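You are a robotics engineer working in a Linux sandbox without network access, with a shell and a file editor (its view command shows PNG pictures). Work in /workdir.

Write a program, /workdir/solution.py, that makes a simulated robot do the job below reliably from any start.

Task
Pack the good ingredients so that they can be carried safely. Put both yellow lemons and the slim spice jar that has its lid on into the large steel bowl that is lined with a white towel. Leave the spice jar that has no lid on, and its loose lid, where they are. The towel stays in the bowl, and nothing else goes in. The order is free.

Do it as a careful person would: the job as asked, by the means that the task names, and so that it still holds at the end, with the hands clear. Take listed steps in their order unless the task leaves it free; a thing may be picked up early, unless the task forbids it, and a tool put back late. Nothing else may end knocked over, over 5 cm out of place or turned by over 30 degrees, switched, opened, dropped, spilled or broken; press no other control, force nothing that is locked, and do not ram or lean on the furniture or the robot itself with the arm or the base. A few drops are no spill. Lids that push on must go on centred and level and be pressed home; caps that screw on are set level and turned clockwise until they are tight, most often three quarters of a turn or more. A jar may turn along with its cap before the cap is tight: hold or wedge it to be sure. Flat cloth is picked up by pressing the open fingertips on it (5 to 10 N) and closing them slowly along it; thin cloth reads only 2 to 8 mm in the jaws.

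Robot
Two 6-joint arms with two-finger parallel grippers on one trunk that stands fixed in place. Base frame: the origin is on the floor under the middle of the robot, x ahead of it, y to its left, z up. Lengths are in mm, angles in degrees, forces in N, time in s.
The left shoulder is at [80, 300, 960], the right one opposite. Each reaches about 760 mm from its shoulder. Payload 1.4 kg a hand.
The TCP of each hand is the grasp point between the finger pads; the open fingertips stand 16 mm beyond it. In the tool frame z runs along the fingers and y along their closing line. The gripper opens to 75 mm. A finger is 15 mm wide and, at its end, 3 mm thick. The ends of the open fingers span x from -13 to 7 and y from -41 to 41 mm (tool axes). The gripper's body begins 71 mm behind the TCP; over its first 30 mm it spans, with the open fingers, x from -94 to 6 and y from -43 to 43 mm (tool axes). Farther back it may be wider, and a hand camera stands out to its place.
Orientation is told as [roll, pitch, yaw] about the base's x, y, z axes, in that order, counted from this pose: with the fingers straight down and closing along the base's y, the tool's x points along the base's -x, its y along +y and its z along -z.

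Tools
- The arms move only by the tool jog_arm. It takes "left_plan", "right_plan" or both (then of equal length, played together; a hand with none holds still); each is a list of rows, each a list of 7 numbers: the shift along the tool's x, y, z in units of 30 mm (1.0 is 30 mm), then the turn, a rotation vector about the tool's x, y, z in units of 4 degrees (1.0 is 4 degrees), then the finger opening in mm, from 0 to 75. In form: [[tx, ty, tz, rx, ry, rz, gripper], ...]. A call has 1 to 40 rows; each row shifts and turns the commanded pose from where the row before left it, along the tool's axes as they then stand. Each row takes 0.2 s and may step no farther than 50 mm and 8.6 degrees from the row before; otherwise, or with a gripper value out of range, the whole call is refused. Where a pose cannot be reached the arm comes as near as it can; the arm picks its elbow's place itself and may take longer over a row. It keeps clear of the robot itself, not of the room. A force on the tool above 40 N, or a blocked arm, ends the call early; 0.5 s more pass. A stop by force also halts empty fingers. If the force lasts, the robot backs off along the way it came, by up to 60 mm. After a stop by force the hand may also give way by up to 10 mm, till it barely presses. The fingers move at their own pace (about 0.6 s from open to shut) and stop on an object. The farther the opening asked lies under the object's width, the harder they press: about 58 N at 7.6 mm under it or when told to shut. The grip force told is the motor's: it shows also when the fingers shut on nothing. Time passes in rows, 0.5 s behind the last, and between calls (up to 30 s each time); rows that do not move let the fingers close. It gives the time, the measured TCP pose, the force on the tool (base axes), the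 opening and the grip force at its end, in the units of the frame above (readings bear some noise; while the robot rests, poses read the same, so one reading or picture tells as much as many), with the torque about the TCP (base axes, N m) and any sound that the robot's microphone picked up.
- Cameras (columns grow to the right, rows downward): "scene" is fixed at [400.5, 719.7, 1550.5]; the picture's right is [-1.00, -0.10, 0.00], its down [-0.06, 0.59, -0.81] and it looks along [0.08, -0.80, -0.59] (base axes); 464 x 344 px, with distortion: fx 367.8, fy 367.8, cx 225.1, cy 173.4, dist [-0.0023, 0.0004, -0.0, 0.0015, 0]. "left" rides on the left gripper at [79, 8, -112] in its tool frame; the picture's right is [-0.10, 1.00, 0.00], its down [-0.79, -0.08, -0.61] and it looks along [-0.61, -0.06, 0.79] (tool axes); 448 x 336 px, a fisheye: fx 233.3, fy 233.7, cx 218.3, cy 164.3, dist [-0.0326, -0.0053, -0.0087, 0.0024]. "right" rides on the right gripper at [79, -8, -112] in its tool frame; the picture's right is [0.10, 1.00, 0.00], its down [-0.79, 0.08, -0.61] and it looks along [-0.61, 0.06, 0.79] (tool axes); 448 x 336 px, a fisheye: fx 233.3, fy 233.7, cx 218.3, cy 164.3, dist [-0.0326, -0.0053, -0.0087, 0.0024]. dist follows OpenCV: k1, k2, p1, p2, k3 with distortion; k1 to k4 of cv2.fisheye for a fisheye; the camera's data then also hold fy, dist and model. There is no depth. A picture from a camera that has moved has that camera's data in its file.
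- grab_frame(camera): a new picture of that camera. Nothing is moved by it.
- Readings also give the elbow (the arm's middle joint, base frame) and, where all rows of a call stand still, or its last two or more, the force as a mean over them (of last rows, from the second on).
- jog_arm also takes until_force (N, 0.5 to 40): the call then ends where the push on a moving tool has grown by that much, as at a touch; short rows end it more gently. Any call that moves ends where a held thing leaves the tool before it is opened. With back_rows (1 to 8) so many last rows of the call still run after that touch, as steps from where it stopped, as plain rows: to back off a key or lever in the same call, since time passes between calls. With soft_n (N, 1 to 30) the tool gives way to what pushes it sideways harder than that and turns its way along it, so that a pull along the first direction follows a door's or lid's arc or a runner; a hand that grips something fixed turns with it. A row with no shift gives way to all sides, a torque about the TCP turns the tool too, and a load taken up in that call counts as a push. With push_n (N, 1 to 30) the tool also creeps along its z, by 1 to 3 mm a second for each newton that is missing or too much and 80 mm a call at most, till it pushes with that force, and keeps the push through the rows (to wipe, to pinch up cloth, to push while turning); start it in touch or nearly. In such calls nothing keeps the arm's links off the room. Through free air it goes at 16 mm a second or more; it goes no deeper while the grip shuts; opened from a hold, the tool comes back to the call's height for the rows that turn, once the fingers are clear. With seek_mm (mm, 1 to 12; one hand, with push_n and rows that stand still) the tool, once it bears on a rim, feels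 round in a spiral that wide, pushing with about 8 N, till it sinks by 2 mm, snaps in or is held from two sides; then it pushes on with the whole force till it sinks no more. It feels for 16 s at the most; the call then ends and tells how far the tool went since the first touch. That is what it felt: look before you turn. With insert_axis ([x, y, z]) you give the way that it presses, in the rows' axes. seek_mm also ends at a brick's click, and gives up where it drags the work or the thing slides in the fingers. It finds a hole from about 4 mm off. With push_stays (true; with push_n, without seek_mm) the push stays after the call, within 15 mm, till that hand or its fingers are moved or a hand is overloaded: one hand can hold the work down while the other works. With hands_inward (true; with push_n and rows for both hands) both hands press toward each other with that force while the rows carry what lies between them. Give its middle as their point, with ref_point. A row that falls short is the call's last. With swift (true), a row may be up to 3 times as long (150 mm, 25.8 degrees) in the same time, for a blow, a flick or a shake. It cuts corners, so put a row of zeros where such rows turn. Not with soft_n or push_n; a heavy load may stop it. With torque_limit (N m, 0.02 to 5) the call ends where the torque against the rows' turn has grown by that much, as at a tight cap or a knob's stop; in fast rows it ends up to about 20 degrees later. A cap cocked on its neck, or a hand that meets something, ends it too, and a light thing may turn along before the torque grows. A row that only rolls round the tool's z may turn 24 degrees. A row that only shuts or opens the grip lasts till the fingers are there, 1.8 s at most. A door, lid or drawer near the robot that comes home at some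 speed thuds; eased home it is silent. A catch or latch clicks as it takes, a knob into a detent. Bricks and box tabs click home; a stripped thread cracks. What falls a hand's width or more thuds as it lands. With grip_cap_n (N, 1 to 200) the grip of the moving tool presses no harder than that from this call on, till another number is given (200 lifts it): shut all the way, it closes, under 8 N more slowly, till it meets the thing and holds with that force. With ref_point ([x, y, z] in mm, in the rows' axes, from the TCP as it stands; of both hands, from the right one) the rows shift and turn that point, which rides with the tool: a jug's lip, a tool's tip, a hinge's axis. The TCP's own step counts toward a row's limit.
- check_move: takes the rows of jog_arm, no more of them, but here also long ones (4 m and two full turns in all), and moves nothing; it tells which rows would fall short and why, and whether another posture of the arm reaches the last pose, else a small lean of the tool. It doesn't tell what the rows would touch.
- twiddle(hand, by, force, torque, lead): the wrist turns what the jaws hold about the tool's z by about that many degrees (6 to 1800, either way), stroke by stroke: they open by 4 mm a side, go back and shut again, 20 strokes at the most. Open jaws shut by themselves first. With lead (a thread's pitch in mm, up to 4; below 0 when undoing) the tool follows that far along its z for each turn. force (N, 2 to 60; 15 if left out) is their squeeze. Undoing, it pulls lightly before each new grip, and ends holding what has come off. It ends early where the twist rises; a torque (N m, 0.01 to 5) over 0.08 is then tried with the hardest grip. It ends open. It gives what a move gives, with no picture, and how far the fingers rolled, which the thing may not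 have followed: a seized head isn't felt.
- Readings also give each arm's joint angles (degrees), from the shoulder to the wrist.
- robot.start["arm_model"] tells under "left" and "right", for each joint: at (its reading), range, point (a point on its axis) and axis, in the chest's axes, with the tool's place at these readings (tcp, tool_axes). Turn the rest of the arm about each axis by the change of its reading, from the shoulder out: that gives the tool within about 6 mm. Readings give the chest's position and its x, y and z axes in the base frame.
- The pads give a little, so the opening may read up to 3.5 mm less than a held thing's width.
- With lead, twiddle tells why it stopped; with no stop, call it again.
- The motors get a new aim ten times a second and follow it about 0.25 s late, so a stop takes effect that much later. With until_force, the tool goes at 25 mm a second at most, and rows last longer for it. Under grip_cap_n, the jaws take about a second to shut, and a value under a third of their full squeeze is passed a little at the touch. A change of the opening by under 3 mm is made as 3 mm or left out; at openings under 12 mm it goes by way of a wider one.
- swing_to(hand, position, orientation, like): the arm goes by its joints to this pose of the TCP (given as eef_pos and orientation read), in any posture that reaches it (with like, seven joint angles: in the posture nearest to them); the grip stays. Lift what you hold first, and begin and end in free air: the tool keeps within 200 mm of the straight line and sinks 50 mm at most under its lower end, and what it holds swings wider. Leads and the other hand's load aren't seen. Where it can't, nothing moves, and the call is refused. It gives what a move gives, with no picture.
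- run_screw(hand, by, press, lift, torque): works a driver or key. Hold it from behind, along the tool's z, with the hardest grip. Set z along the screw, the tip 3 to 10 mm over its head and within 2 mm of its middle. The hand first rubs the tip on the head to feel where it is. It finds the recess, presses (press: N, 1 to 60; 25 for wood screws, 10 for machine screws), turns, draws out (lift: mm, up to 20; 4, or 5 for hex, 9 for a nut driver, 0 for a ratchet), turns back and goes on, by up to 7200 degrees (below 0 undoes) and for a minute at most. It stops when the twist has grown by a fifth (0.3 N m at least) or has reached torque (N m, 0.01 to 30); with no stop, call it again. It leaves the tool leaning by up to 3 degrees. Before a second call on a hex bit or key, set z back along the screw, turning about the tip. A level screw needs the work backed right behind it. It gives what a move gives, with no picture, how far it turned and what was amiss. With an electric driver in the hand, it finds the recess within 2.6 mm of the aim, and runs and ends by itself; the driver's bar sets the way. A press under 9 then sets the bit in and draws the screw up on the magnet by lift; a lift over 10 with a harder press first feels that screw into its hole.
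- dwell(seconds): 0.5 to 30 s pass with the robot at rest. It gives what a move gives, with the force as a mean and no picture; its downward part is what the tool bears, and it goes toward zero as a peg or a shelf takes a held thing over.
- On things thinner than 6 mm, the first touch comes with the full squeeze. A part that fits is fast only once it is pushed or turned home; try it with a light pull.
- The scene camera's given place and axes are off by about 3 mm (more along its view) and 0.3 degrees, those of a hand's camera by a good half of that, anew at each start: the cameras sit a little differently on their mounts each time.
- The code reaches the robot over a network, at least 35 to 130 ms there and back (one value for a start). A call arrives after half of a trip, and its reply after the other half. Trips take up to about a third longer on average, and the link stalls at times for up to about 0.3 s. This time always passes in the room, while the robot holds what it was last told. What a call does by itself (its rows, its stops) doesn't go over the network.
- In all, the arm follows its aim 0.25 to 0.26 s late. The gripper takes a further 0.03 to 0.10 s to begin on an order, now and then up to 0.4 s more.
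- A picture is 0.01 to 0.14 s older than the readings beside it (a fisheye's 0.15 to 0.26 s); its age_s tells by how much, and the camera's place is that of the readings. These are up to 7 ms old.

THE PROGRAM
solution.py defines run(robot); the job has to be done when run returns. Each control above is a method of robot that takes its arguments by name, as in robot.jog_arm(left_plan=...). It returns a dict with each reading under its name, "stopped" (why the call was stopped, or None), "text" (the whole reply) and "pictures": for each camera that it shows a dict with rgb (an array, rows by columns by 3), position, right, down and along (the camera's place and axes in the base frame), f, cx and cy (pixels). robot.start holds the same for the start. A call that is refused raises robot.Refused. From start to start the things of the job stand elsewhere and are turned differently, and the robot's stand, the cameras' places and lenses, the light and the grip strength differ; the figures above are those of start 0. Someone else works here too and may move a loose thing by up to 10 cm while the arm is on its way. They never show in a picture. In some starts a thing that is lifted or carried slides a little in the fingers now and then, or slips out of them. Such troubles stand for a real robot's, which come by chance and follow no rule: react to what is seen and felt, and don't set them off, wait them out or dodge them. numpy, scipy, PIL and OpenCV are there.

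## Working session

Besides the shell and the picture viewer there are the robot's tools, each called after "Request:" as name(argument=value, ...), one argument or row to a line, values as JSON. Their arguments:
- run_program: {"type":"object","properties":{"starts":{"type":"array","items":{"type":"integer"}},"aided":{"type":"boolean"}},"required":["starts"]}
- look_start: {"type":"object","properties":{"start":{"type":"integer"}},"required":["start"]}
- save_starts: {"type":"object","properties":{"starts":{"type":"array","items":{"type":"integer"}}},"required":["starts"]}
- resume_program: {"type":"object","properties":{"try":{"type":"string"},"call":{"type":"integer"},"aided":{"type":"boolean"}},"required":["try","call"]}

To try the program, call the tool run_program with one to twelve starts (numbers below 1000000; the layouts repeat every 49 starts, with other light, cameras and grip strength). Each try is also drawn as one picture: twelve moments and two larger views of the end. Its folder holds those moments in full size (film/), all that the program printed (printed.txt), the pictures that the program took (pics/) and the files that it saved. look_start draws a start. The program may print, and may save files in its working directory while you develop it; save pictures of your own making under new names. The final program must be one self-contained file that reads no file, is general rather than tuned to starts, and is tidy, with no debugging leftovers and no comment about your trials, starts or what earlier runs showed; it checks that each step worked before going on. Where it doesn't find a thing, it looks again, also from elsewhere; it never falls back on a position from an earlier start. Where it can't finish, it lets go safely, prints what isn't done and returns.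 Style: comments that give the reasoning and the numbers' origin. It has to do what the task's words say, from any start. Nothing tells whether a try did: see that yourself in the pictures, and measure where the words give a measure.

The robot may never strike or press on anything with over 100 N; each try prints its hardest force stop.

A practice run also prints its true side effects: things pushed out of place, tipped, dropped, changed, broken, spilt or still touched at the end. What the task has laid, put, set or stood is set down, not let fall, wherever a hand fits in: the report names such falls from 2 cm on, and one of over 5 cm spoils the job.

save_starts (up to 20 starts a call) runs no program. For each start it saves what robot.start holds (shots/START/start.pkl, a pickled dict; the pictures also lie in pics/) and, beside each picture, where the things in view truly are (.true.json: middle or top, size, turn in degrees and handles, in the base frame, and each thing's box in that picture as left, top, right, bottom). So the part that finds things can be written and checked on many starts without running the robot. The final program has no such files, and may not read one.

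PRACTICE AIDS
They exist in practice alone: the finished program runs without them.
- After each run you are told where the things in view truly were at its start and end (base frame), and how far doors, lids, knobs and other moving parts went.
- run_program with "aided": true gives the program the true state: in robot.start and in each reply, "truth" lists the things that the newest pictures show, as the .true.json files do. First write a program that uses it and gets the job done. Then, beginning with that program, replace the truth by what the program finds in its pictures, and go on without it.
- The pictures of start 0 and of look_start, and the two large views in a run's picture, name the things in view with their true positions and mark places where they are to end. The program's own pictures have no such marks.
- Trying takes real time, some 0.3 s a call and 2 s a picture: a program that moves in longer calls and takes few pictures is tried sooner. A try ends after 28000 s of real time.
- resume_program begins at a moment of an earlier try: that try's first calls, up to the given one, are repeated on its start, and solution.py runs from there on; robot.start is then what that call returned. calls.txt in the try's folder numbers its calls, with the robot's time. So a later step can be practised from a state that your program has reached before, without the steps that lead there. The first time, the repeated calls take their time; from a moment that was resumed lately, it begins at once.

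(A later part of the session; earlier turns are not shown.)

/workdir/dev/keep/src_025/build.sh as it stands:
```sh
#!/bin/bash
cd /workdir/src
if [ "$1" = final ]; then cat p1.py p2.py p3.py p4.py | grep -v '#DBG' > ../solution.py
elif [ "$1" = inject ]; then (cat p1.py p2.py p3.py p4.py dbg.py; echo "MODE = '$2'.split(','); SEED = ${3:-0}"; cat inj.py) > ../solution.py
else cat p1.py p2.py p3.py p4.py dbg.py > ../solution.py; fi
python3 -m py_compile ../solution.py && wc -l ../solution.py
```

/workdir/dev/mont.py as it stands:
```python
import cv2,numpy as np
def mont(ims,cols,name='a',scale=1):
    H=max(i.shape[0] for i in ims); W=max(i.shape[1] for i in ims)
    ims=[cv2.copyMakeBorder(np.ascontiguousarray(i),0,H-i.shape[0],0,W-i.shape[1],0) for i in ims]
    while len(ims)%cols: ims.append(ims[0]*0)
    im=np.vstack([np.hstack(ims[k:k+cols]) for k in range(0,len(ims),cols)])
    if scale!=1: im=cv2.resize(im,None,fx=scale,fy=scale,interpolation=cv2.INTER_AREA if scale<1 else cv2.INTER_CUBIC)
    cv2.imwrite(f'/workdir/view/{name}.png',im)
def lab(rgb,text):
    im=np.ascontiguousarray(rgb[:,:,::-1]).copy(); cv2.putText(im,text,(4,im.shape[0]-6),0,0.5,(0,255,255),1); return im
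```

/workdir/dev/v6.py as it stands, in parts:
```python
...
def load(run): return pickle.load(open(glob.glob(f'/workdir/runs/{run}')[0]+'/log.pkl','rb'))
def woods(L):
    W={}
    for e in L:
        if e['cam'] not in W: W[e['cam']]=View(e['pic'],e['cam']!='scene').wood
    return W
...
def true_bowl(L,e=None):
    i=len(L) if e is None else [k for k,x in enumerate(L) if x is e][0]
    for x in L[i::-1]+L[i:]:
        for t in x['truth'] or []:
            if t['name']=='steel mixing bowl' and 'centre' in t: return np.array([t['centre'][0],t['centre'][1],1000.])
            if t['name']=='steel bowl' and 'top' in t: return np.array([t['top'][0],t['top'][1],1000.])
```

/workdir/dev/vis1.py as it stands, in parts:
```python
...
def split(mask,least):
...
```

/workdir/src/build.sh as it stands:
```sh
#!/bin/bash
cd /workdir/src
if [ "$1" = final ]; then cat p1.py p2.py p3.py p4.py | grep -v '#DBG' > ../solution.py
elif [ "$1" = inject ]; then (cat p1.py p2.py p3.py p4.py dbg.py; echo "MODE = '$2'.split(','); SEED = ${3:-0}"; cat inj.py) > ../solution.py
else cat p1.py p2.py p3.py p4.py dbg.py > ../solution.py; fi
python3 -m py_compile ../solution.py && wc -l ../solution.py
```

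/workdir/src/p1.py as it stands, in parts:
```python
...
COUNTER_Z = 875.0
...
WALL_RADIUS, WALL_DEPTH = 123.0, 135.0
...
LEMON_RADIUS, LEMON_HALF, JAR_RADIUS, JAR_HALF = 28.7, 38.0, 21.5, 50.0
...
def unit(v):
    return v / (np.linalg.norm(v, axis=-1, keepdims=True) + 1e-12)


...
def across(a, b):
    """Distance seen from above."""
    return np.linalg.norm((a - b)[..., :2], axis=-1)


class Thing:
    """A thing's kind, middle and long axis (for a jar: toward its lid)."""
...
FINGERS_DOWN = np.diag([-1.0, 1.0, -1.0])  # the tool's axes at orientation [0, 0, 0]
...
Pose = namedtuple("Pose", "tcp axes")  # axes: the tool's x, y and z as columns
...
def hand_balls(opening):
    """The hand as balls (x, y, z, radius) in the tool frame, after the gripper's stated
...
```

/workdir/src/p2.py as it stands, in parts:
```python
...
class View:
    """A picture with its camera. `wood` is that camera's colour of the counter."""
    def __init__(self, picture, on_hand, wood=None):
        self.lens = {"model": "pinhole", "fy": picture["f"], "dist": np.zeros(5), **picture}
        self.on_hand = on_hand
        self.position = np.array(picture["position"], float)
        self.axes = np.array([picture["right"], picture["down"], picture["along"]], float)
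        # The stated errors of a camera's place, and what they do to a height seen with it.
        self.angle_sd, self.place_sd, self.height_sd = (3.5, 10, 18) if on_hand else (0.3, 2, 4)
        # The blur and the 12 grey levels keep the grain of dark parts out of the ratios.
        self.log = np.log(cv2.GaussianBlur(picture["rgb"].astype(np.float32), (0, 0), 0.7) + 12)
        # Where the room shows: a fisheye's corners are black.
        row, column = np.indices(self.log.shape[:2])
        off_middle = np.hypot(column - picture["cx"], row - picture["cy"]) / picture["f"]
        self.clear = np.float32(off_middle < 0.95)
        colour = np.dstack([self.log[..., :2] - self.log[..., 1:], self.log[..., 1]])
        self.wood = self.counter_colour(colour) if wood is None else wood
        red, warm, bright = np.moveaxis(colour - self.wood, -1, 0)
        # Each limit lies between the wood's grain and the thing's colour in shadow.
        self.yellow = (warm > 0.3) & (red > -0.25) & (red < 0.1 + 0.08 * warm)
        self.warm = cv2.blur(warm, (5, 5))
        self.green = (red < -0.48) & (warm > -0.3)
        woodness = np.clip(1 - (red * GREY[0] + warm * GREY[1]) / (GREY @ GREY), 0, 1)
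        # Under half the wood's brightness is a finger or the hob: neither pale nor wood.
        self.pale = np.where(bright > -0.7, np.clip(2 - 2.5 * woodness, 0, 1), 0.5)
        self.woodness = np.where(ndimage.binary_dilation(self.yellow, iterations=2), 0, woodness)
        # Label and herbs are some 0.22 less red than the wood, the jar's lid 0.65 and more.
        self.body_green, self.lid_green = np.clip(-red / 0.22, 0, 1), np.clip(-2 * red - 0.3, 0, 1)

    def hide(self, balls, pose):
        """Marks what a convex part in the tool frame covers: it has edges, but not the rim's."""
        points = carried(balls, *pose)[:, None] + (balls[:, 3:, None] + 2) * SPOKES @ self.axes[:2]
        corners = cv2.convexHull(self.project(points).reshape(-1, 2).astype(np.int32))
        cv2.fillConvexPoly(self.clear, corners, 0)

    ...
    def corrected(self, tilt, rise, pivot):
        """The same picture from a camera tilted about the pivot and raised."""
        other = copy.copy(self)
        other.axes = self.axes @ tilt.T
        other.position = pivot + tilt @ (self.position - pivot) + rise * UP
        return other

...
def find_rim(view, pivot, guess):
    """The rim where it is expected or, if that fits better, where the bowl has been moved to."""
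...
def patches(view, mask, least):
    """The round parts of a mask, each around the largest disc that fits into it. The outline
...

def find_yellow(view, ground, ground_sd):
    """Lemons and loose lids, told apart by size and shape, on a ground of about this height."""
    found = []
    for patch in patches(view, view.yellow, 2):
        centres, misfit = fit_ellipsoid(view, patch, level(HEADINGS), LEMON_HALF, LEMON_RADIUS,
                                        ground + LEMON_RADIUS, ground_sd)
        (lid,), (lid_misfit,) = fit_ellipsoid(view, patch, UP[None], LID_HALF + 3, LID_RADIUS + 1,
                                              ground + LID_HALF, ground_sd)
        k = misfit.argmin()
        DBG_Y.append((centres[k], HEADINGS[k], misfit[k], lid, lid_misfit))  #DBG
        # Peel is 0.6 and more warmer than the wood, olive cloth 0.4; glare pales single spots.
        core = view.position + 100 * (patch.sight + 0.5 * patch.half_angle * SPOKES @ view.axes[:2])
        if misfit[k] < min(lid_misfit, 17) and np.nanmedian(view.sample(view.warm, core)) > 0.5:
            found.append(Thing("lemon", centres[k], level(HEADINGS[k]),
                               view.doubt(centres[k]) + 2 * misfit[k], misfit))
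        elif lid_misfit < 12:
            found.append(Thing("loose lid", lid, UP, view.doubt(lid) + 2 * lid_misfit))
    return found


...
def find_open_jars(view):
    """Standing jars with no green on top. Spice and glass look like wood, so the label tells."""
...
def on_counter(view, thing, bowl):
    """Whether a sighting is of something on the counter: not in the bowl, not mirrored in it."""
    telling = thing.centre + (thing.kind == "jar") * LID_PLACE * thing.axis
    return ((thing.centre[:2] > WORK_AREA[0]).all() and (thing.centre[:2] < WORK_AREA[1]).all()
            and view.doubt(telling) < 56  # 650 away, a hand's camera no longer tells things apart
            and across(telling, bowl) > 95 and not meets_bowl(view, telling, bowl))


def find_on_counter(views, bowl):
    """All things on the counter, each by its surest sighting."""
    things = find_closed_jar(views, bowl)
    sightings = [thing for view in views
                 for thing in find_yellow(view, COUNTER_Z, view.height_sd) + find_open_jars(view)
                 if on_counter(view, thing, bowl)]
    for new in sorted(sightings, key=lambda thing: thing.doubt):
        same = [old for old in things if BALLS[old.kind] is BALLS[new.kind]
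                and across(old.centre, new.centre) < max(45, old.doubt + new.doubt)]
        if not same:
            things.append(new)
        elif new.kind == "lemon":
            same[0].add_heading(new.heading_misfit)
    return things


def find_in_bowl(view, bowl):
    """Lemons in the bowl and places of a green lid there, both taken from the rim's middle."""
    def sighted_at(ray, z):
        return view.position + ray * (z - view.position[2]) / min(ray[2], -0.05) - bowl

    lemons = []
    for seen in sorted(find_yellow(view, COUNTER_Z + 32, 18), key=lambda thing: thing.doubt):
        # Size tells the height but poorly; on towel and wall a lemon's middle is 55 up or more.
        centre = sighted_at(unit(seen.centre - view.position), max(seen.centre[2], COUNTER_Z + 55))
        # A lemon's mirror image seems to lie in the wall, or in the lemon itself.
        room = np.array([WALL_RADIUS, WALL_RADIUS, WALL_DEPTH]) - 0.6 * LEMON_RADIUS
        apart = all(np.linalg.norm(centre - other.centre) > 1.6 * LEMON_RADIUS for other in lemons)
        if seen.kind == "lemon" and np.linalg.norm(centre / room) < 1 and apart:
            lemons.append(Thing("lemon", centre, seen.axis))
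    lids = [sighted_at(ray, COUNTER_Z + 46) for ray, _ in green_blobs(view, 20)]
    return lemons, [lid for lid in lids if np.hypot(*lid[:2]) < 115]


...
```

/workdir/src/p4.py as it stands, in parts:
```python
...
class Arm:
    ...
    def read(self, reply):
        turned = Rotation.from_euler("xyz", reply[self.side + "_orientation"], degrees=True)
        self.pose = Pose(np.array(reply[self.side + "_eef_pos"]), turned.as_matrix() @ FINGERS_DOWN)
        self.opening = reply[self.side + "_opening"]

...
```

View /workdir/runs/027_start46/film.png

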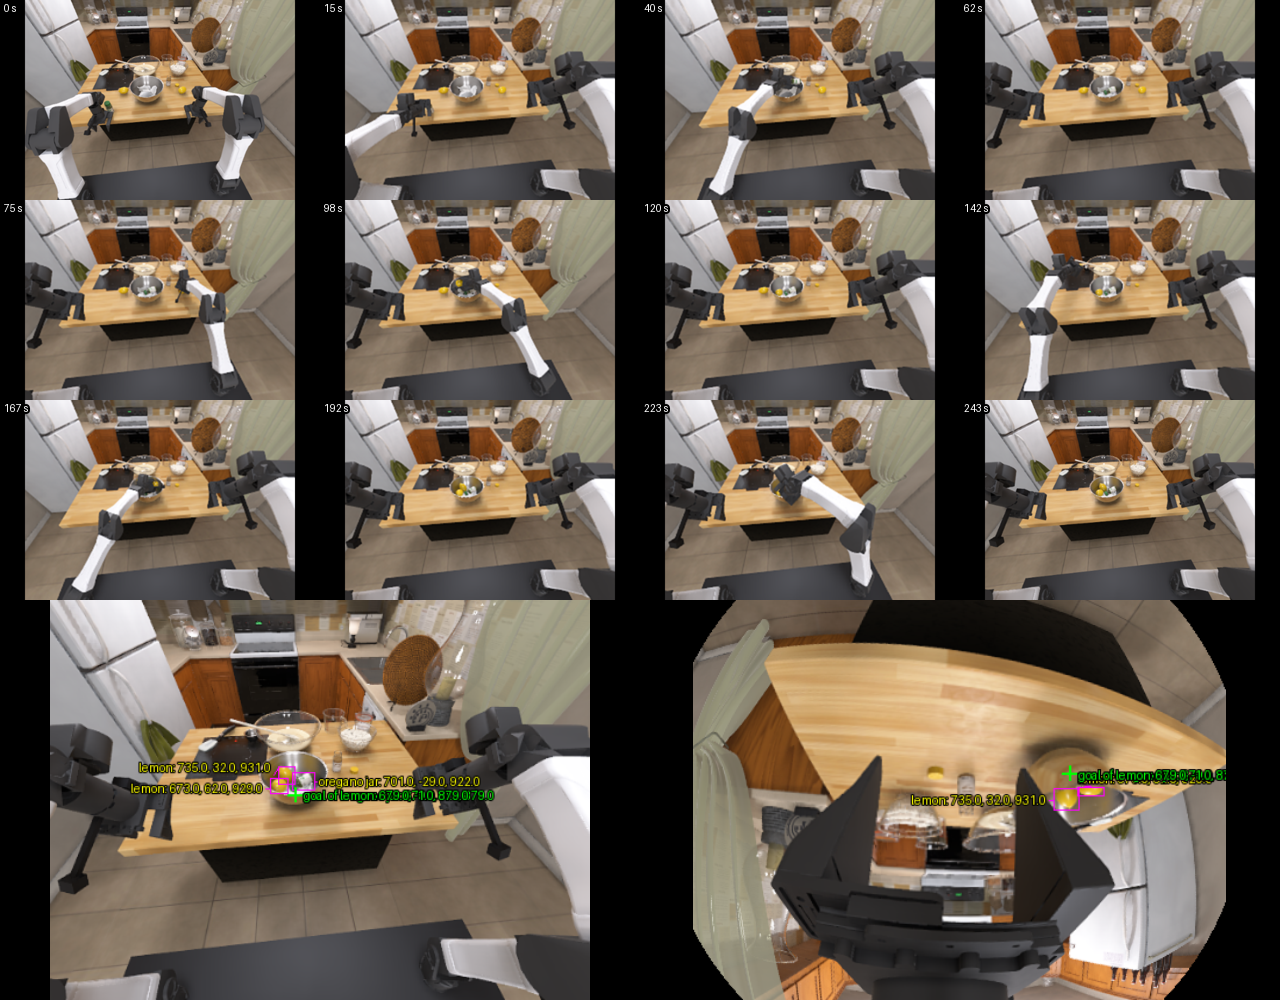

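```bash
cd /workdir/dev; cat v6.py | head -50; python3 v6.py rgb 027_start46 155 161 171 181 191 && echo ok
```

```text
import pickle,sys,glob
from mont import *
for f in ('p1','p2','p3'): exec(open(f'/workdir/src/{f}.py').read())
def load(run): return pickle.load(open(glob.glob(f'/workdir/runs/{run}')[0]+'/log.pkl','rb'))
def woods(L):
    W={}
    for e in L:
        if e['cam'] not in W: W[e['cam']]=View(e['pic'],e['cam']!='scene').wood
    return W
if __name__=='__main__':
    ims=[]; mode=sys.argv[1]
    for a in sys.argv[2:]:
        if '_start' in a: L=load(a); W=woods(L); run=a; continue
        for e in L:
            if str(e.get('n'))==a or e['tag']==a:
                ims.append(lab(e['pic']['rgb'],f"{run[-7:]} {e.get('n')} {e['tag']}"))
                if mode!='rgb':
                    v=View(e['pic'],e['cam']!='scene',W[e['cam']]); m=np.dstack([v.woodness*160]*3).astype(np.uint8); m[v.yellow]=(255,255,0); m[v.green]=(0,255,0); ims.append(lab(m,''))
    mont(ims[:20],4)

def true_bowl(L,e=None):
    i=len(L) if e is None else [k for k,x in enumerate(L) if x is e][0]
    for x in L[i::-1]+L[i:]:
        for t in x['truth'] or []:
            if t['name']=='steel mixing bowl' and 'centre' in t: return np.array([t['centre'][0],t['centre'][1],1000.])
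            if t['name']=='steel bowl' and 'top' in t: return np.array([t['top'][0],t['top'][1],1000.])
ok
```

```bash
cd /workdir/dev; python3 v6.py m 027_start46 155 161 171 181 191 && echo ok
```

```text
ok
```

View /workdir/view/a.png

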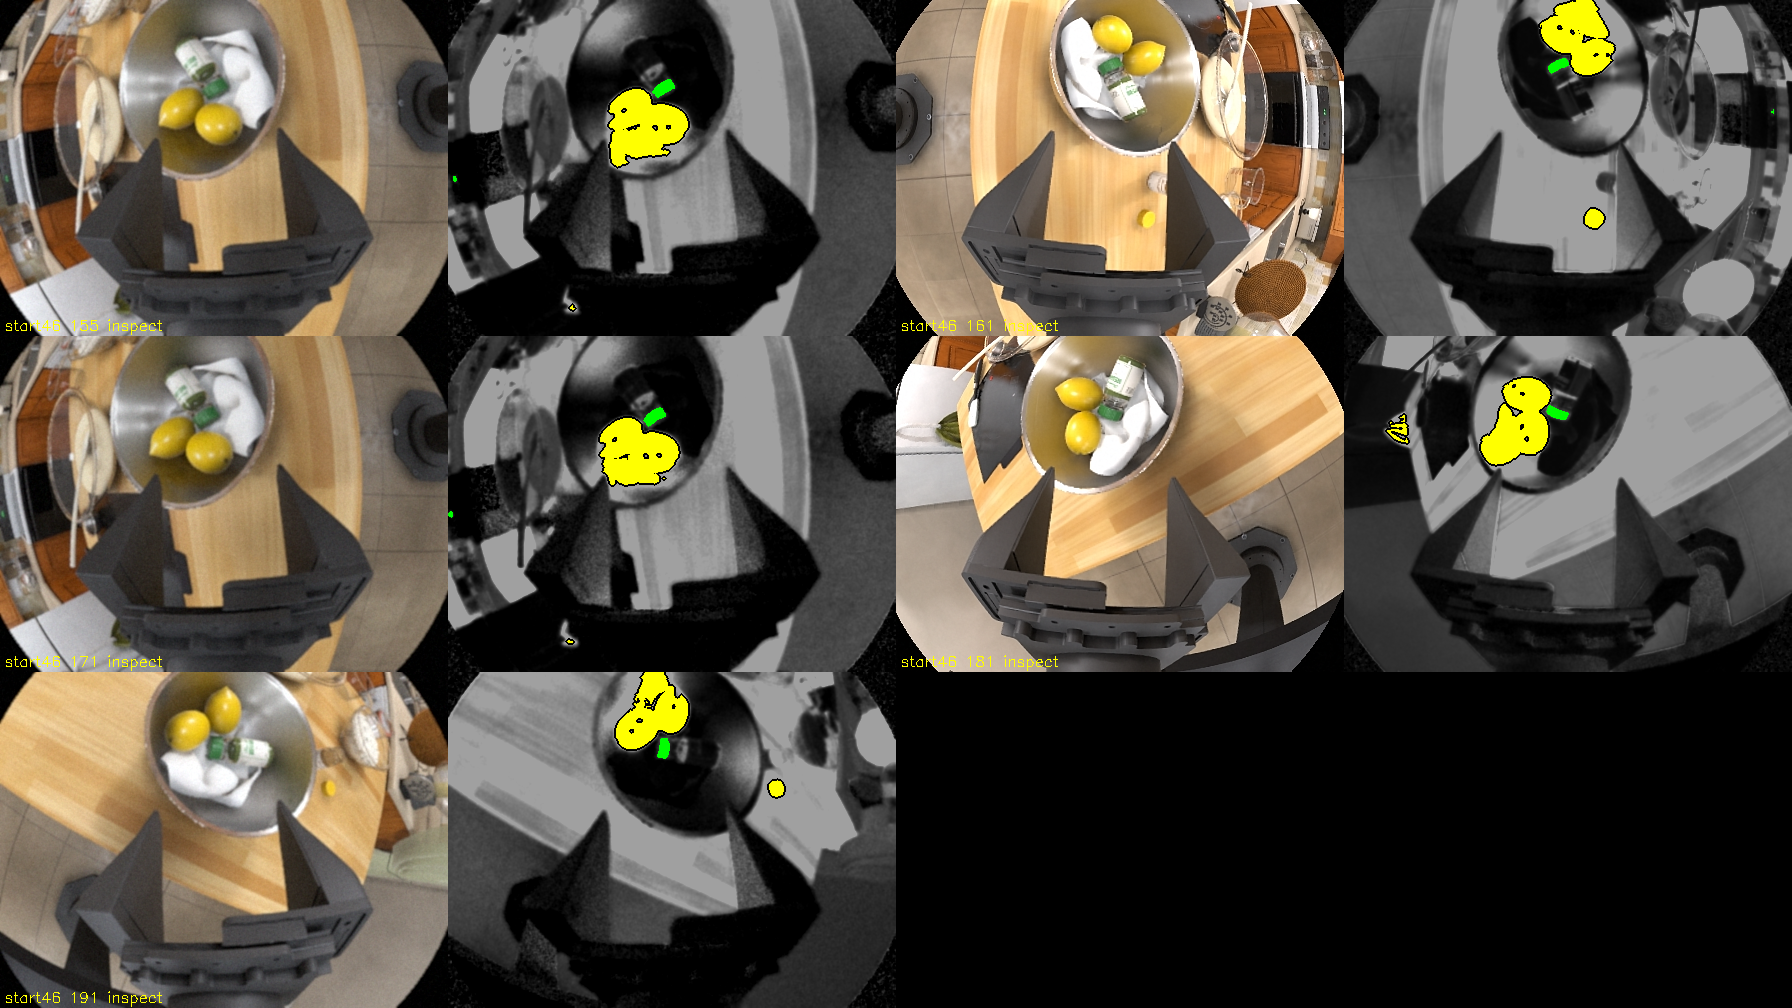

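```bash
cd /workdir/dev; for s in 46 95 144 1271; do echo $s; grep -E 'release|inspect|in hand' ../runs/027_start$s/notes.txt | cut -c1-230 | head -18; done; cat g1.py; ls ../runs | sed 's/_start.*//' | uniq -c | tr '\n' ' '; du -sh ../runs
cat > h1.py <<'E'
from v6 import *
L=load('027_start46'); W=woods(L); ims=[]
for e in L:
    if e['n'] in (155,161,171,181,191) and e['tag']=='inspect':
        v=View(e['pic'],True,W[e['cam']])
        c=np.dstack([v.log[...,:2]-v.log[...,1:],v.log[...,1]])-v.wood
        w=np.clip(c[...,1]/1.6,0,1); 
        ims.append(cv2.applyColorMap((w*255).astype(np.uint8),cv2.COLORMAP_JET)[...,::-1].copy())
        b=np.clip((c[...,2]+1.2)/1.6,0,1)
        ims.append(cv2.applyColorMap((b*255).astype(np.uint8),cv2.COLORMAP_JET)[...,::-1].copy())
mont(ims,4)
E
python3 h1.py
```

```text
46
  24.1 #17 in hand 42.6 [-4.5 -0.   3.5] ((0.00 6.0 -10.0 1.73))
  24.1 #17 release (1 -46 0 58 -95 961 961 958 970 -33)
  32.7 #23 in hand 42.2 [ 5.7 -0.   3.2] ((6.0 0.00 10.0 2.0))
  34.8 #26 in hand 42.2 [ 7.  -0.   0.5] ((6.0 -3.0 10.0 2.0))
  56.4 #51 inspect [ 672.1    0.3 1000. ] 0 1 (jar [ 12.5 -30.1 916. ] [-0.1  1.   0. ])
  82.8 #69 in hand 53.1 [-2.3 -0.1 -1.7] 
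  82.8 #69 release (-1 53 2 56 98 953 953 952 964 -40)
  89.1 #73 in hand 53.1 [ 1.4 -3.  -4.3] 
  91.1 #76 in hand 53.1 [ 0.5 -1.6 -4.7] 
 114.0 #103 inspect [ 680.9   -5.8 1000. ] 1 1 (lemon [  0.3  71.5 930. ] [-0.6  0.8  0. ]) (jar [  8.2 -27.9 916. ] [-0.1  1.   0. ])
 141.5 #124 in hand 50.9 [-11.7  -0.7  14.2] 
 141.5 #124 release (35 -49 1 61 -112 982 982 982 985 -31)
 150.7 #127 in hand 50.9 [ 2.  -3.7 -5.4] 
 153.5 #131 in hand 50.9 [ 1.9 -3.3 -5.3] 
 174.2 #155 inspect [ 670.9   -2.8 1000. ] 0 1 (lemon [  0.3  71.5 930. ] [-0.6  0.8  0. ]) (lemon [ 35.3 -49.3 930. ] [-0.9 -0.5  0.2]) (jar [  3.3 -33.9 916. ] [-0.1  1.   0. ])
 186.5 #161 inspect [ 679.5   -2.7 1000. ] 0 1 (lemon [  0.3  71.5 930. ] [-0.6  0.8  0. ]) (lemon [ 35.3 -49.3 930. ] [-0.9 -0.5  0.2]) (jar [  5.1 -31.  916. ] [-0.1  1.   0. ])
 205.9 #171 inspect [ 671.3   -3.3 1000. ] 0 1 (lemon [  0.3  71.5 930. ] [-0.6  0.8  0. ]) (lemon [ 35.3 -49.3 930. ] [-0.9 -0.5  0.2]) (jar [  3.8 -34.5 916. ] [-0.1  1.   0. ])
 223.1 #181 inspect [ 679.2   -3.9 1000. ] 1 1 (lemon [ 37.6  25.  959.6] [0.7 0.7 0. ]) (lemon [ 35.3 -49.3 930. ] [-0.9 -0.5  0.2]) (jar [  4.4 -32.7 916. ] [-0.1  1.   0. ])
95
  25.1 #17 in hand 42.5 [ 7.2 -0.   0.3] ((6.0 -3.0 10.0 1.69))
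  25.1 #17 release (7 -44 6 57 -96 959 959 956 968 -35)
  32.5 #21 in hand 42.5 [ 7.4 -0.  -0.1] ((6.0 -3.0 15.0 1.81))
  33.9 #23 in hand 42.5 [ 7.4  0.  -0.1] ((6.0 -3.0 15.0 1.74))
  58.0 #49 inspect [ 676.     1.6 1000. ] 0 1 (jar [ 21.8 -28.5 916. ] [-0.2  1.   0. ])
  86.4 #69 in hand 54.4 [-5.5 -0.6  6.6] 
  86.4 #69 release (0 53 3 58 98 959 959 957 968 -36)
  91.8 #72 in hand 54.4 [-4.1  0.1  3.2] 
  94.6 #76 in hand 54.4 [-4.6  2.2  2.2] 
 121.0 #104 inspect [ 683.6   -8.  1000. ] 1 1 (lemon [  5.2  70.6 930. ] [-0.5  0.9  0. ]) (jar [ 15.5 -26.2 916. ] [-0.2  1.   0. ])
 153.7 #128 in hand 51.3 [-0.3 -0.6  2.5] 
 153.7 #128 release (-4 -58 -7 60 -95 970 970 963 975 -31)
 162.8 #132 in hand 51.3 [2.1 0.  1.9] 
 165.3 #135 in hand 51.3 [ 3.2 -3.  -0.5] 
 186.8 #158 inspect [ 674.3   -2.4 1000. ] 2 1 (lemon [  1.3  61.4 930. ] [-0.8  0.6  0. ]) (lemon [-21.8 -60.7 930. ] [0.9 0.5 0. ]) (jar [ 14.2 -32.8 916. ] [-0.2  1.   0. ])
144
  25.5 #17 in hand 42.2 [ 0.1 -0.   2.6] ((0.00 3.0 20.0 1.87))
  25.5 #17 release (5 -46 4 59 -94 963 963 962 972 -31)
  30.8 #19 in hand 42.0 [5.9 0.  2.5] ((6.0 0.00 10.0 2.2))
  33.2 #22 in hand 42.0 [5.9 0.  2.5] ((6.0 0.00 10.0 2.1))
  55.0 #46 inspect [ 679.7    0.5 1000. ] 0 1 (jar [ 21.9 -24.5 916. ] [-0.2  1.   0. ])
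  88.0 #71 in hand 52.7 [-3.3  0.9  3.8] 
  88.0 #71 release (1 56 0 58 96 959 958 959 969 -35)
  93.2 #74 in hand 52.7 [-5.6  0.7  4.5] 
  94.3 #76 in hand 52.7 [-5.   1.1  4.2] 
 117.2 #101 inspect [ 682.8   -2.2 1000. ] 1 1 (lemon [  2.5  73.  930. ] [-0.6  0.8  0. ]) (jar [ 12.4 -25.6 916. ] [-0.2  1.   0. ])
 149.3 #125 in hand 50.4 [-1.  -0.8  2.7] 
 149.3 #125 release (-4 -59 -8 59 -96 972 972 960 971 -32)
 157.7 #128 in hand 50.4 [ 3.1 -3.  -2.1] 
 160.3 #131 in hand 50.4 [ 3.2 -2.6 -1.6] 
 184.2 #156 inspect [ 679.2   -3.8 1000. ] 2 1 (lemon [  3.   67.1 930. ] [-0.9  0.4  0. ]) (lemon [-22.1 -56.  930. ] [0.5 0.9 0. ]) (jar [ 14.2 -27.2 916. ] [-0.2  1.   0. ])
1271
  25.3 #17 in hand 42.2 [-0.3 -0.  -0.2] ((0.00 0.00 -10.0 1.80))
  25.3 #17 release (41 18 0 58 97 959 959 957 968 -35)
  30.7 #19 in hand 41.8 [-0.3 -0.  -0.2] ((0.00 0.00 -10.0 1.74))
  33.1 #22 in hand 41.8 [-0.3  0.  -0.2] ((0.00 0.00 -10.0 1.91))
  56.1 #47 inspect [ 673.3    2.1 1000. ] 0 1 (jar [ 38.7   3.6 916. ] [-0.9 -0.5  0. ])
  89.3 #72 in hand 52.8 [-1.3 -2.5 -0.6] 
  89.3 #72 release (-2 44 1 55 96 953 953 953 966 -39)
  94.3 #75 in hand 53.0 [-2.1 -3.7 -1.3] 
  95.5 #77 in hand 53.0 [-2.2 -2.5 -0.6] 
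 120.7 #103 inspect [ 681.2   -1.1 1000. ] 1 1 (lemon [  8.9  63.  930. ] [0. 1. 0.]) (jar [ 35.4   5.9 916. ] [-0.9 -0.5  0. ])
 147.4 #121 in hand 52.5 [-2.6 -1.1  8.3] 
 147.4 #121 release (6 -56 0 56 -97 955 955 954 965 -44)
 155.2 #124 in hand 52.5 [ 0.6 -3.6  3.6] 
 160.3 #130 in hand 52.5 [-0.3 -4.5  5.6] 
 182.0 #153 inspect [ 675.3    1.9 1000. ] 2 1 (lemon [ -0.1 -61.3 930. ] [0.7 0.7 0. ]) (lemon [  7.7  58.6 930. ] [-0.3  1.   0. ]) (jar [ 28.   10.2 916. ] [-0.9 -0.5  0. ])
from v6 import *
import time
jar=Thing('jar',np.array([-6.,0,-3]),np.array([-0.82,0,-0.57]))
for bx,by in ((630,-50),(680,0),(680,-50),(730,0)):
  bowl=np.array([bx,by,1000.]); fit=RimFit(bowl,np.eye(3),-12.)
  J=Thing('jar',np.array([28.,-12,-82]),level(200.)); Lm=Thing('lemon',np.array([35.,-58,-68]),level(20.))
  print(bx,by,'lookout',[plan_lookout(s,bowl,r) is not None for s in SIGN for r in(-1,1)])
  for name,side,load,op,packed in (('jar','left',jar,60,[]),('lemon1','right',Thing('lemon',np.array([-5.,0,-2]),X),70,[J]),('lemon2','left',Thing('lemon',np.array([-5.,0,4]),X),70,[J,Lm])):
    t=time.time(); r=plan_release(side,load,op,fit,packed,[]); print('  ',name,r and DBG_PLAN,round(time.time()-t,1))
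      1 002       1 004       1 005       6 006       2 007       4 008      10 009      12 010      10 011      10 012      10 013       6 014       8 019       1 020       1 021       1 022       6 023      10 024      12 025       2 026       4 027 3.4G	../runs
```

View /workdir/view/a.png

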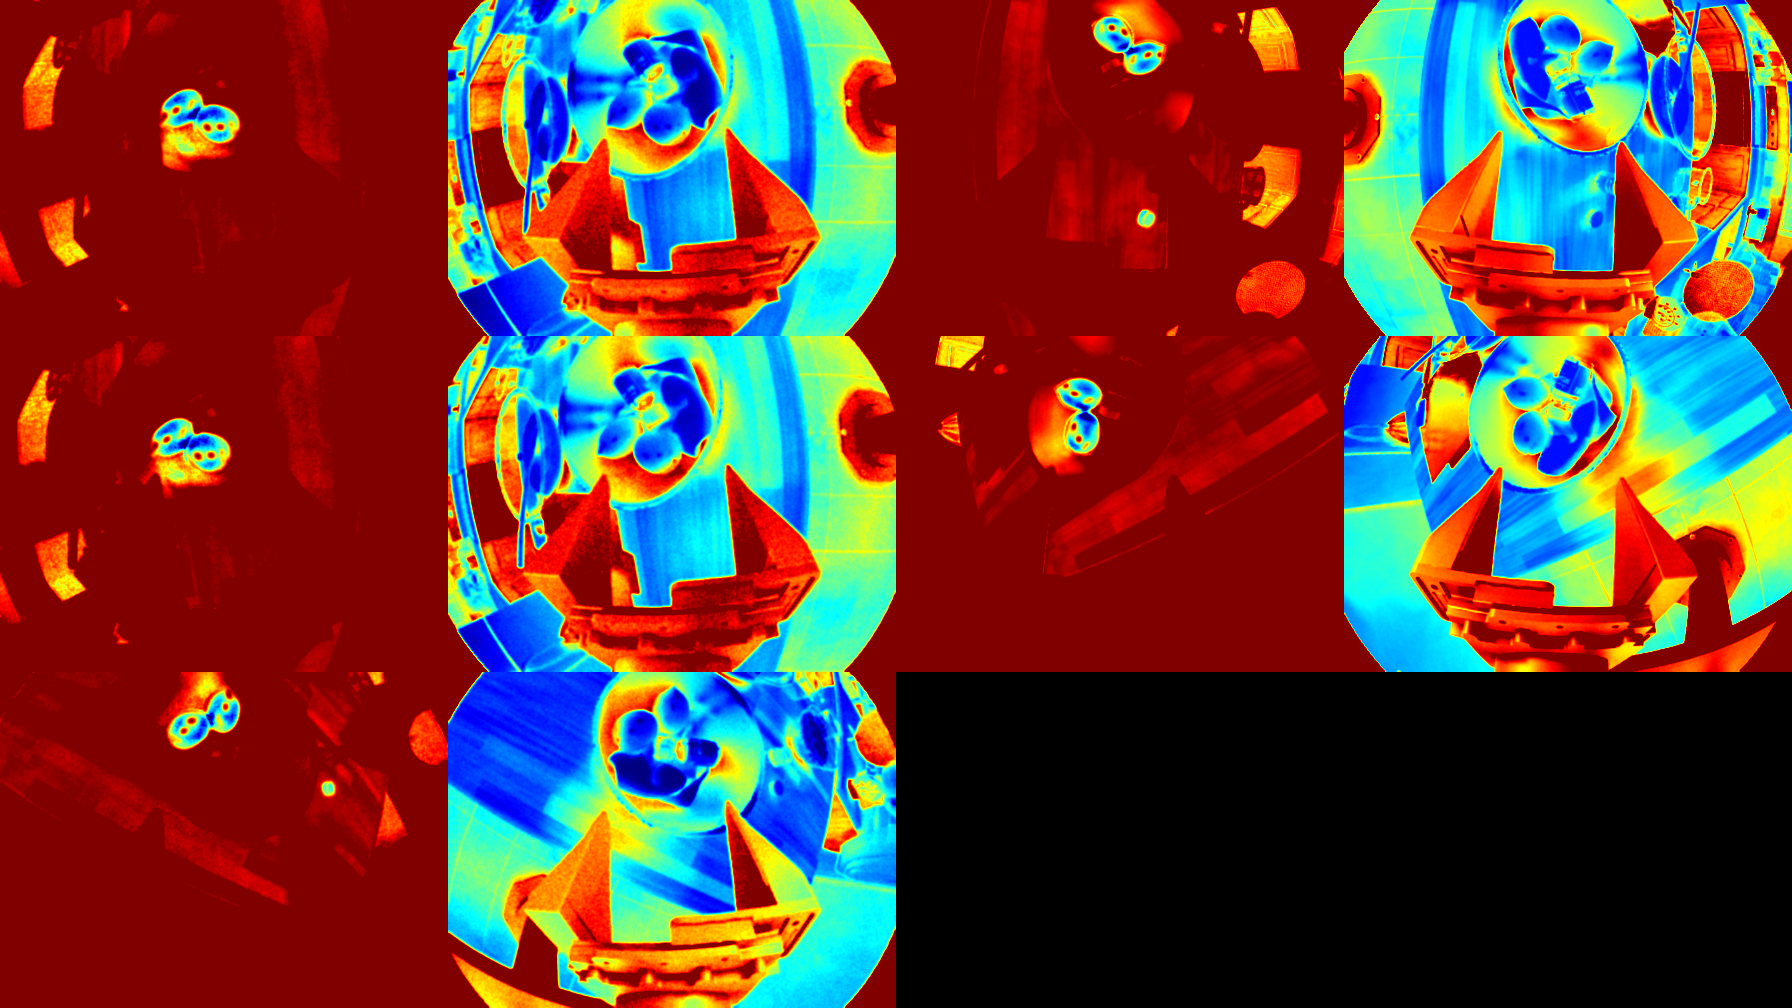

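```bash
cd /workdir/dev; cat > h2.py <<'E'
from v6 import *
import os
out=[]
for d in sorted(glob.glob('/workdir/runs/0[012]*')):
    if not os.path.exists(d+'/log.pkl'): continue
    try: L=pickle.load(open(d+'/log.pkl','rb'))
    except Exception as ex: print(d,ex); continue
    if not any(e['tag']=='inspect' and e.get('truth') for e in L): continue
    W=woods(L)
    for e in L:
        if e['tag']!='inspect' or not e.get('truth'): continue
        b=true_bowl(L,e)
        if b is None: continue
        r=e['read']; side=e['cam']
        tcp=np.array(r[side+'_eef_pos']); ax=Rotation.from_euler('xyz',r[side+'_orientation'],degrees=True).as_matrix()@FINGERS_DOWN
        v=View(e['pic'],True,W[side]); h=hand_balls(75); v.hide(h[h[:,2]>-95],Pose(tcp,ax))
        fit=find_rim(v,tcp,b)
        if fit is None: print('no rim',d,e['n']); continue
        lem=[np.array(t['centre'])-b for t in e['truth'] if t['name'].startswith('lemon') and 'centre' in t and across(np.array(t['centre']),b)<115]
        out.append(dict(run=d.split('/')[-1],n=e['n'],pic=e['pic'],wood=W[side],fit=(fit.bowl,fit.tilt,fit.rise),tcp=tcp,lem=lem))
print(len(out)); pickle.dump(out,open('inspects.pkl','wb'))
E
time python3 h2.py
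```

```text
Traceback (most recent call last):
  File "/workdir/dev/h2.py", line 8, in <module>
    if not any(e['tag']=='inspect' and e.get('truth') for e in L): continue
           ~~~^^^^^^^^^^^^^^^^^^^^^^^^^^^^^^^^^^^^^^^^^^^^^^^^^^^
  File "/workdir/dev/h2.py", line 8, in <genexpr>
    if not any(e['tag']=='inspect' and e.get('truth') for e in L): continue
               ~^^^^^^^
TypeError: tuple indices must be integers or slices, not str

real	0m0.297s
user	0m0.453s
sys	0m0.039s
```

```bash
cd /workdir/dev; sed -i "s/    if not any(e\['tag'\]=='inspect'/    if not L or not isinstance(L[0],dict) or 'read' not in L[0] or not any(e['tag']=='inspect'/" h2.py; time python3 h2.py
```

```text
271
real	0m24.824s
user	0m45.918s
sys	0m2.102s
```

```bash
cd /workdir/dev; cat > h3.py <<'E'
from v6 import *
S=pickle.load(open('inspects.pkl','rb'))
def variant(view,bowl,masks):
    def sighted_at(ray, z):
        return view.position + ray * (z - view.position[2]) / min(ray[2], -0.05) - bowl
    y=view.yellow; found=[]
    for m in masks:
        view.yellow=y&m(view); found+=find_yellow(view, COUNTER_Z + 32, 18)
    view.yellow=y
    lemons=[]
    for seen in sorted(found, key=lambda thing: thing.doubt):
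        centre = sighted_at(unit(seen.centre - view.position), max(seen.centre[2], COUNTER_Z + 55))
        room = np.array([WALL_RADIUS, WALL_RADIUS, WALL_DEPTH]) - 0.6 * LEMON_RADIUS
        apart = all(np.linalg.norm(centre - other.centre) > 1.6 * LEMON_RADIUS for other in lemons)
        if seen.kind == "lemon" and np.linalg.norm(centre / room) < 1 and apart:
            lemons.append(Thing("lemon", centre, seen.axis))
    return lemons
def warm(v): return v.log[...,1]-v.log[...,2]-v.wood[1]
def br(v): return v.log[...,1]-v.wood[2]
A=lambda v: True
V={'base':[A],'w.5':[lambda v:warm(v)>.5],'w.65':[lambda v:warm(v)>.65],'w.8':[lambda v:warm(v)>.8],'b-.6':[lambda v:br(v)>-.6],
   'wb':[lambda v:warm(v)+br(v)>0.1],'wb3':[lambda v:warm(v)+br(v)>0.3],
   'base+w.65':[A,lambda v:warm(v)>.65],'base+w.8':[A,lambda v:warm(v)>.8],'base+wb':[A,lambda v:warm(v)+br(v)>0.1],'base+wb3':[A,lambda v:warm(v)+br(v)>0.3]}
R={k:dict(miss=[],extra=[],err=[]) for k in V}
for s in S:
    v=View(s['pic'],True,s['wood']); b,t,r=s['fit']; v=v.corrected(t,r,s['tcp'])
    for k,m in V.items():
        got=variant(v,b,m); lem=list(s['lem'])
        for g in got:
            d=[across(g.centre,l) for l in lem]
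            if d and min(d)<30: R[k]['err'].append(min(d)); lem.pop(int(np.argmin(d)))
            else: R[k]['extra'].append((s['run'],s['n']))
        R[k]['miss']+=[(s['run'],s['n'])]*len(lem)
for k,r in R.items(): print(k,'found',len(r['err']),'miss',len(r['miss']),'extra',len(r['extra']),'err',np.percentile(r['err'],[50,90]).round(1),r['miss'][:14] if len(r['miss'])<15 else '',r['extra'][:8])
E
time python3 h3.py
```

```text
base found 271 miss 11 extra 0 err [3.4 6.5] [('010_start10', 171), ('012_start31', 180), ('019_start999', 119), ('027_start46', 155), ('027_start46', 155), ('027_start46', 161), ('027_start46', 161), ('027_start46', 171), ('027_start46', 171), ('027_start46', 181), ('027_start46', 191)] []
w.5 found 269 miss 13 extra 0 err [3.4 7.2] [('009_start10', 147), ('010_start10', 171), ('012_start31', 180), ('012_start35', 118), ('012_start35', 169), ('012_start38', 157), ('014_start63', 187), ('019_start999', 103), ('019_start999', 109), ('019_start999', 119), ('019_start999', 139), ('027_start46', 155), ('027_start46', 155)] []
w.65 found 242 miss 40 extra 0 err [3.9 7.9]  []
w.8 found 119 miss 163 extra 0 err [ 4.5 12. ]  []
b-.6 found 278 miss 4 extra 0 err [3.4 6.5] [('012_start31', 180), ('012_start35', 118), ('014_start63', 187), ('019_start999', 119)] []
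wb found 278 miss 4 extra 0 err [3.7 7.2] [('012_start31', 180), ('012_start35', 118), ('014_start63', 187), ('019_start999', 119)] []
wb3 found 275 miss 7 extra 0 err [4.  7.9] [('009_start10', 147), ('012_start31', 180), ('012_start35', 118), ('012_start35', 169), ('012_start38', 157), ('014_start63', 187), ('019_start999', 119)] []
base+w.65 found 279 miss 3 extra 0 err [3.5 7. ] [('010_start10', 171), ('012_start31', 180), ('019_start999', 119)] []
base+w.8 found 271 miss 11 extra 0 err [3.4 6.7] [('010_start10', 171), ('012_start31', 180), ('019_start999', 119), ('027_start46', 155), ('027_start46', 155), ('027_start46', 161), ('027_start46', 161), ('027_start46', 171), ('027_start46', 171), ('027_start46', 181), ('027_start46', 191)] []
base+wb found 280 miss 2 extra 0 err [3.5 7. ] [('012_start31', 180), ('019_start999', 119)] []
base+wb3 found 280 miss 2 extra 0 err [3.4 7.2] [('012_start31', 180), ('019_start999', 119)] []
real	1m25.462s
user	1m25.266s
sys	0m0.134s
```

```bash
cd /workdir; python3 - <<'E'
s=open('src/p2.py').read()
s=s.replace('''        self.warm = cv2.blur(warm, (5, 5))
''','''        self.vivid = self.yellow & (warm + bright > 0.2)  # steel mirrors a lemon paler and dimmer
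        self.warm = cv2.blur(warm, (5, 5))
''')
s=s.replace('def find_yellow(view, ground, ground_sd):','def find_yellow(view, mask, ground, ground_sd):')
s=s.replace('''    for patch in patches(view, view.yellow, 2):''','''    for patch in patches(view, mask, 2):''')
s=s.replace('''    sightings = [thing for view in views
                 for thing in find_yellow(view, COUNTER_Z, view.height_sd) + find_open_jars(view)
                 if on_counter(view, thing, bowl)]
''','''    sightings = [thing for view in views
                 for thing in (find_yellow(view, view.yellow, COUNTER_Z, view.height_sd)
                               + find_open_jars(view)) if on_counter(view, thing, bowl)]
''')
s=s.replace('''    lemons = []
    for seen in sorted(find_yellow(view, COUNTER_Z + 32, 18), key=lambda thing: thing.doubt):
''','''    # One mask keeps a lemon's shaded side, the other parts it from its image in the wall.
    sightings = [seen for mask in (view.yellow, view.vivid)
                 for seen in find_yellow(view, mask, COUNTER_Z + 32, 18)]
    lemons = []
    for seen in sorted(sightings, key=lambda thing: thing.doubt):
''')
open('src/p2.py','w').write(s)
E
src/build.sh; cd dev; cat > h4.py <<'E'
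from v6 import *
S=pickle.load(open('inspects.pkl','rb')); miss=[];extra=[]
for s in S:
    v=View(s['pic'],True,s['wood']); b,t,r=s['fit']; v=v.corrected(t,r,s['tcp'])
    got,lids=find_in_bowl(v,b); lem=list(s['lem'])
    for g in got:
        d=[across(g.centre,l) for l in lem]
        if d and min(d)<30: lem.pop(int(np.argmin(d)))
        else: extra.append((s['run'],s['n']))
    miss+=[(s['run'],s['n'])]*len(lem)
print(miss,extra)
E
python3 h4.py; python3 st.py '0[12]*' | cut -c1-90 | head -150
```

```text
1427 ../solution.py
[('012_start31', 180), ('019_start999', 119)] []
010_start2     632.1 47.     oL 949-30 lR 954-23                 plans 2 short 0 aims 4 No
010_start4     634.2 -0.2    oL 951-30 lR 939-11 lL 957-23       plans 3 short 2 aims 6 No
010_start9     627.2 41.1    oL 948-26 lR 941-12 lL 955-24       plans 3 short 0 aims 6 No
010_start10    629.6 -1.     oL 944-18 lL 941-17 lR 959-29       plans 3 short 0 aims 8 No
010_start11    583.7 45.     lR 934-9 lL 930-5 oL 953-26         plans 3 short 0 aims 7 No
010_start13    578.7 51.7    oL 932-12 lR 940-8 lL 952-10        plans 3 short 1 aims 6 No
010_start14    632.1 -56.5   oL 957-35 lR 935-4 lL 973-32        plans 5 short 2 aims 10 N
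010_start15    588.5 -9.8    oL 941-16 lR 940-14 lL 955-14       plans 3 short 0 aims 6 No
010_start17    586.6 4.8     oL 948-27 lL 938-8 lR 951-14        plans 3 short 0 aims 6 No
010_start18    1.09 0.45     oL 940-21 lR 953-20 lL 956-24       plans 3 short 0 aims 6 No
010_start19    580.1 0.4     oL 937-16 lR 935-7 lL 954-20        plans 3 short 0 aims 6 No
010_start20    588.5 -5.7    oL 947-27 lL 939-8 lR 954-17        plans 3 short 0 aims 6 No
011_start2     632. 46.6     oL 949-30 lR 954-28 lL 960-16       plans 3 short 0 aims 6 No
011_start21    572.8 -46.2   oL 932-10 lR 950-18 lL 952-9        plans 4 short 0 aims 6 No
011_start23    581.2 -2.2    oL 943-24 lR 942-4 lL 958-24        plans 3 short 0 aims 6 No
011_start24    633. -46.9    oL 948-25 lR 945-16 lL 979-43       plans 4 short 0 aims 7 No
011_start25    574.7 3.9     oL 942-19 lL 933-7 lR 940-14        plans 3 short 0 aims 6 No
011_start26    577.8 -0.4    oL 933-15 lR 938-6 lL 958-17        plans 3 short 0 aims 6 No
011_start27    532.6 6.7     oL 928-10 lR 937-8 lL 941-5         plans 4 short 0 aims 6 No
011_start28    586.9 -49.3   oL 944-18 lR 935-6 lL 950-20        plans 3 short 0 aims 6 No
011_start29    579.5 -2.3    oL 945-23 lR 937-5 lL 937-8         plans 3 short 0 aims 6 No
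011_start30    587. 49.3     oL 936-19 lR 955-21 lL 953-25       plans 3 short 0 aims 6 No
012_start24    633. -46.9    oL 955-32 lL 944-21 lR 941-3        plans 3 short 0 aims 6 No
012_start31    584.2 -2.1    lL 934-6 lR 934-3 oL 956-16         plans 3 short 0 aims 6 No
012_start32    523.5 10.7    oL 928-10 lR 943-7 lL 963-30        plans 3 short 0 aims 6 No
012_start33    580.9 2.7     lR 931-2 lL 940-13 oL 936-8         plans 3 short 0 aims 6 No
012_start34    634. 0.9      oL 946-23 lR 942-14 lL 956-20       plans 4 short 0 aims 7 No
012_start35    627. -42.4    oL 945-25 lL 972-20 lR 953-24       plans 4 short 0 aims 8 No
012_start36    576.7 -51.    oL 943-20 lL 949-16 lR 946-10       plans 3 short 0 aims 6 No
012_start37    583.2 -1.1    oL 943-21 lL 943-15 lR 948-8        plans 3 short 0 aims 6 No
012_start38    582. 4.2      oL 935-18 lR 951-12 lL 956-8        plans 3 short 0 aims 6 No
012_start39    579.7 -0.6    oL 938-20 lL 952-16 lR 961-28       plans 3 short 0 aims 6 No
013_start98    571.6 -48.1                                       plans 3 short 0 aims 6 No
013_start101   535.5 -52.4                                       plans 3 short 0 aims 6 No
013_start103   534.3 53.9                                        plans 3 short 0 aims 6 No
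013_start106   529. 1.5                                          plans 3 short 0 aims 6 No
013_start112   627.6 -61.5                                       plans 4 short 0 aims 9 No
013_start117   574.7 9.8                                         plans 3 short 0 aims 6 No
013_start120   574.7 -95.                                        plans 3 short 0 aims 6 No
013_start125   516.9 4.                                          plans 3 short 3 aims 6 No
013_start129   583.8 2.5                                         plans 4 short 0 aims 7 No
013_start134   580.2 -45.1                                       plans 3 short 0 aims 6 No
014_start50    577.4 2.8     oL 932-16 lR 953-19 lL 951-14       plans 5 short 0 aims 10 N
014_start53    633.6 1.1     oL 943-21 lR 941-11 lL 975-36       plans 5 short 1 aims 10 N
014_start57    529.9 1.1     oL 934-15 lR 938-7 lL 944-7         plans 4 short 0 aims 8 No
014_start63    624.4 -56.1   oL 939-22 lL 964-32 lR 967-25       plans 5 short 0 aims 9 No
014_start71    571.5 -99.5   oL 941-19 lL 960-27 lR 941-7        plans 5 short 0 aims 9 No
014_start80    579.1 1.1     oL 935-15 lL 937-6 lR 938-3         plans 6 short 0 aims 10 N
019_start495   0.39 0.46     lR 927-0 lL 941-8 oL 945-17         plans 3 short 0 aims 6 No
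019_start502   587.6 3.5     lL 953-21                           plans 4 short 3 aims 8 No
019_start509   606. -3.6     lR 956-22                           plans 6 short 4 aims 11 N
019_start514   0.01 0.00     lL 967-38 lR 904-1                  plans 15 short 2 aims 22 
019_start523   580.8 5.      oL 932-8 lL 965-34                  plans 2 short 0 aims 4 No
019_start986   570.5 11.4    oL 936-13 lL 938-9                  plans 2 short 0 aims 4 No
019_start999   0.36 0.57     lR 932-15                           plans 1 short 0 aims 2 No
019_start1004  629.1 -46.2   lR 939-7                            plans 2 short 2 aims 4 NoTraceback (most recent call last):
  File "/workdir/dev/st.py", line 6, in <module>
    N=open(r+'/notes.txt').read().split('\n'); L=pickle.load(open(r+'/log.pkl','rb')); s=''
      ~~~~^^^^^^^^^^^^^^^^
FileNotFoundError: [Errno 2] No such file or directory: '/workdir/runs/020_start495/notes.txt'
```

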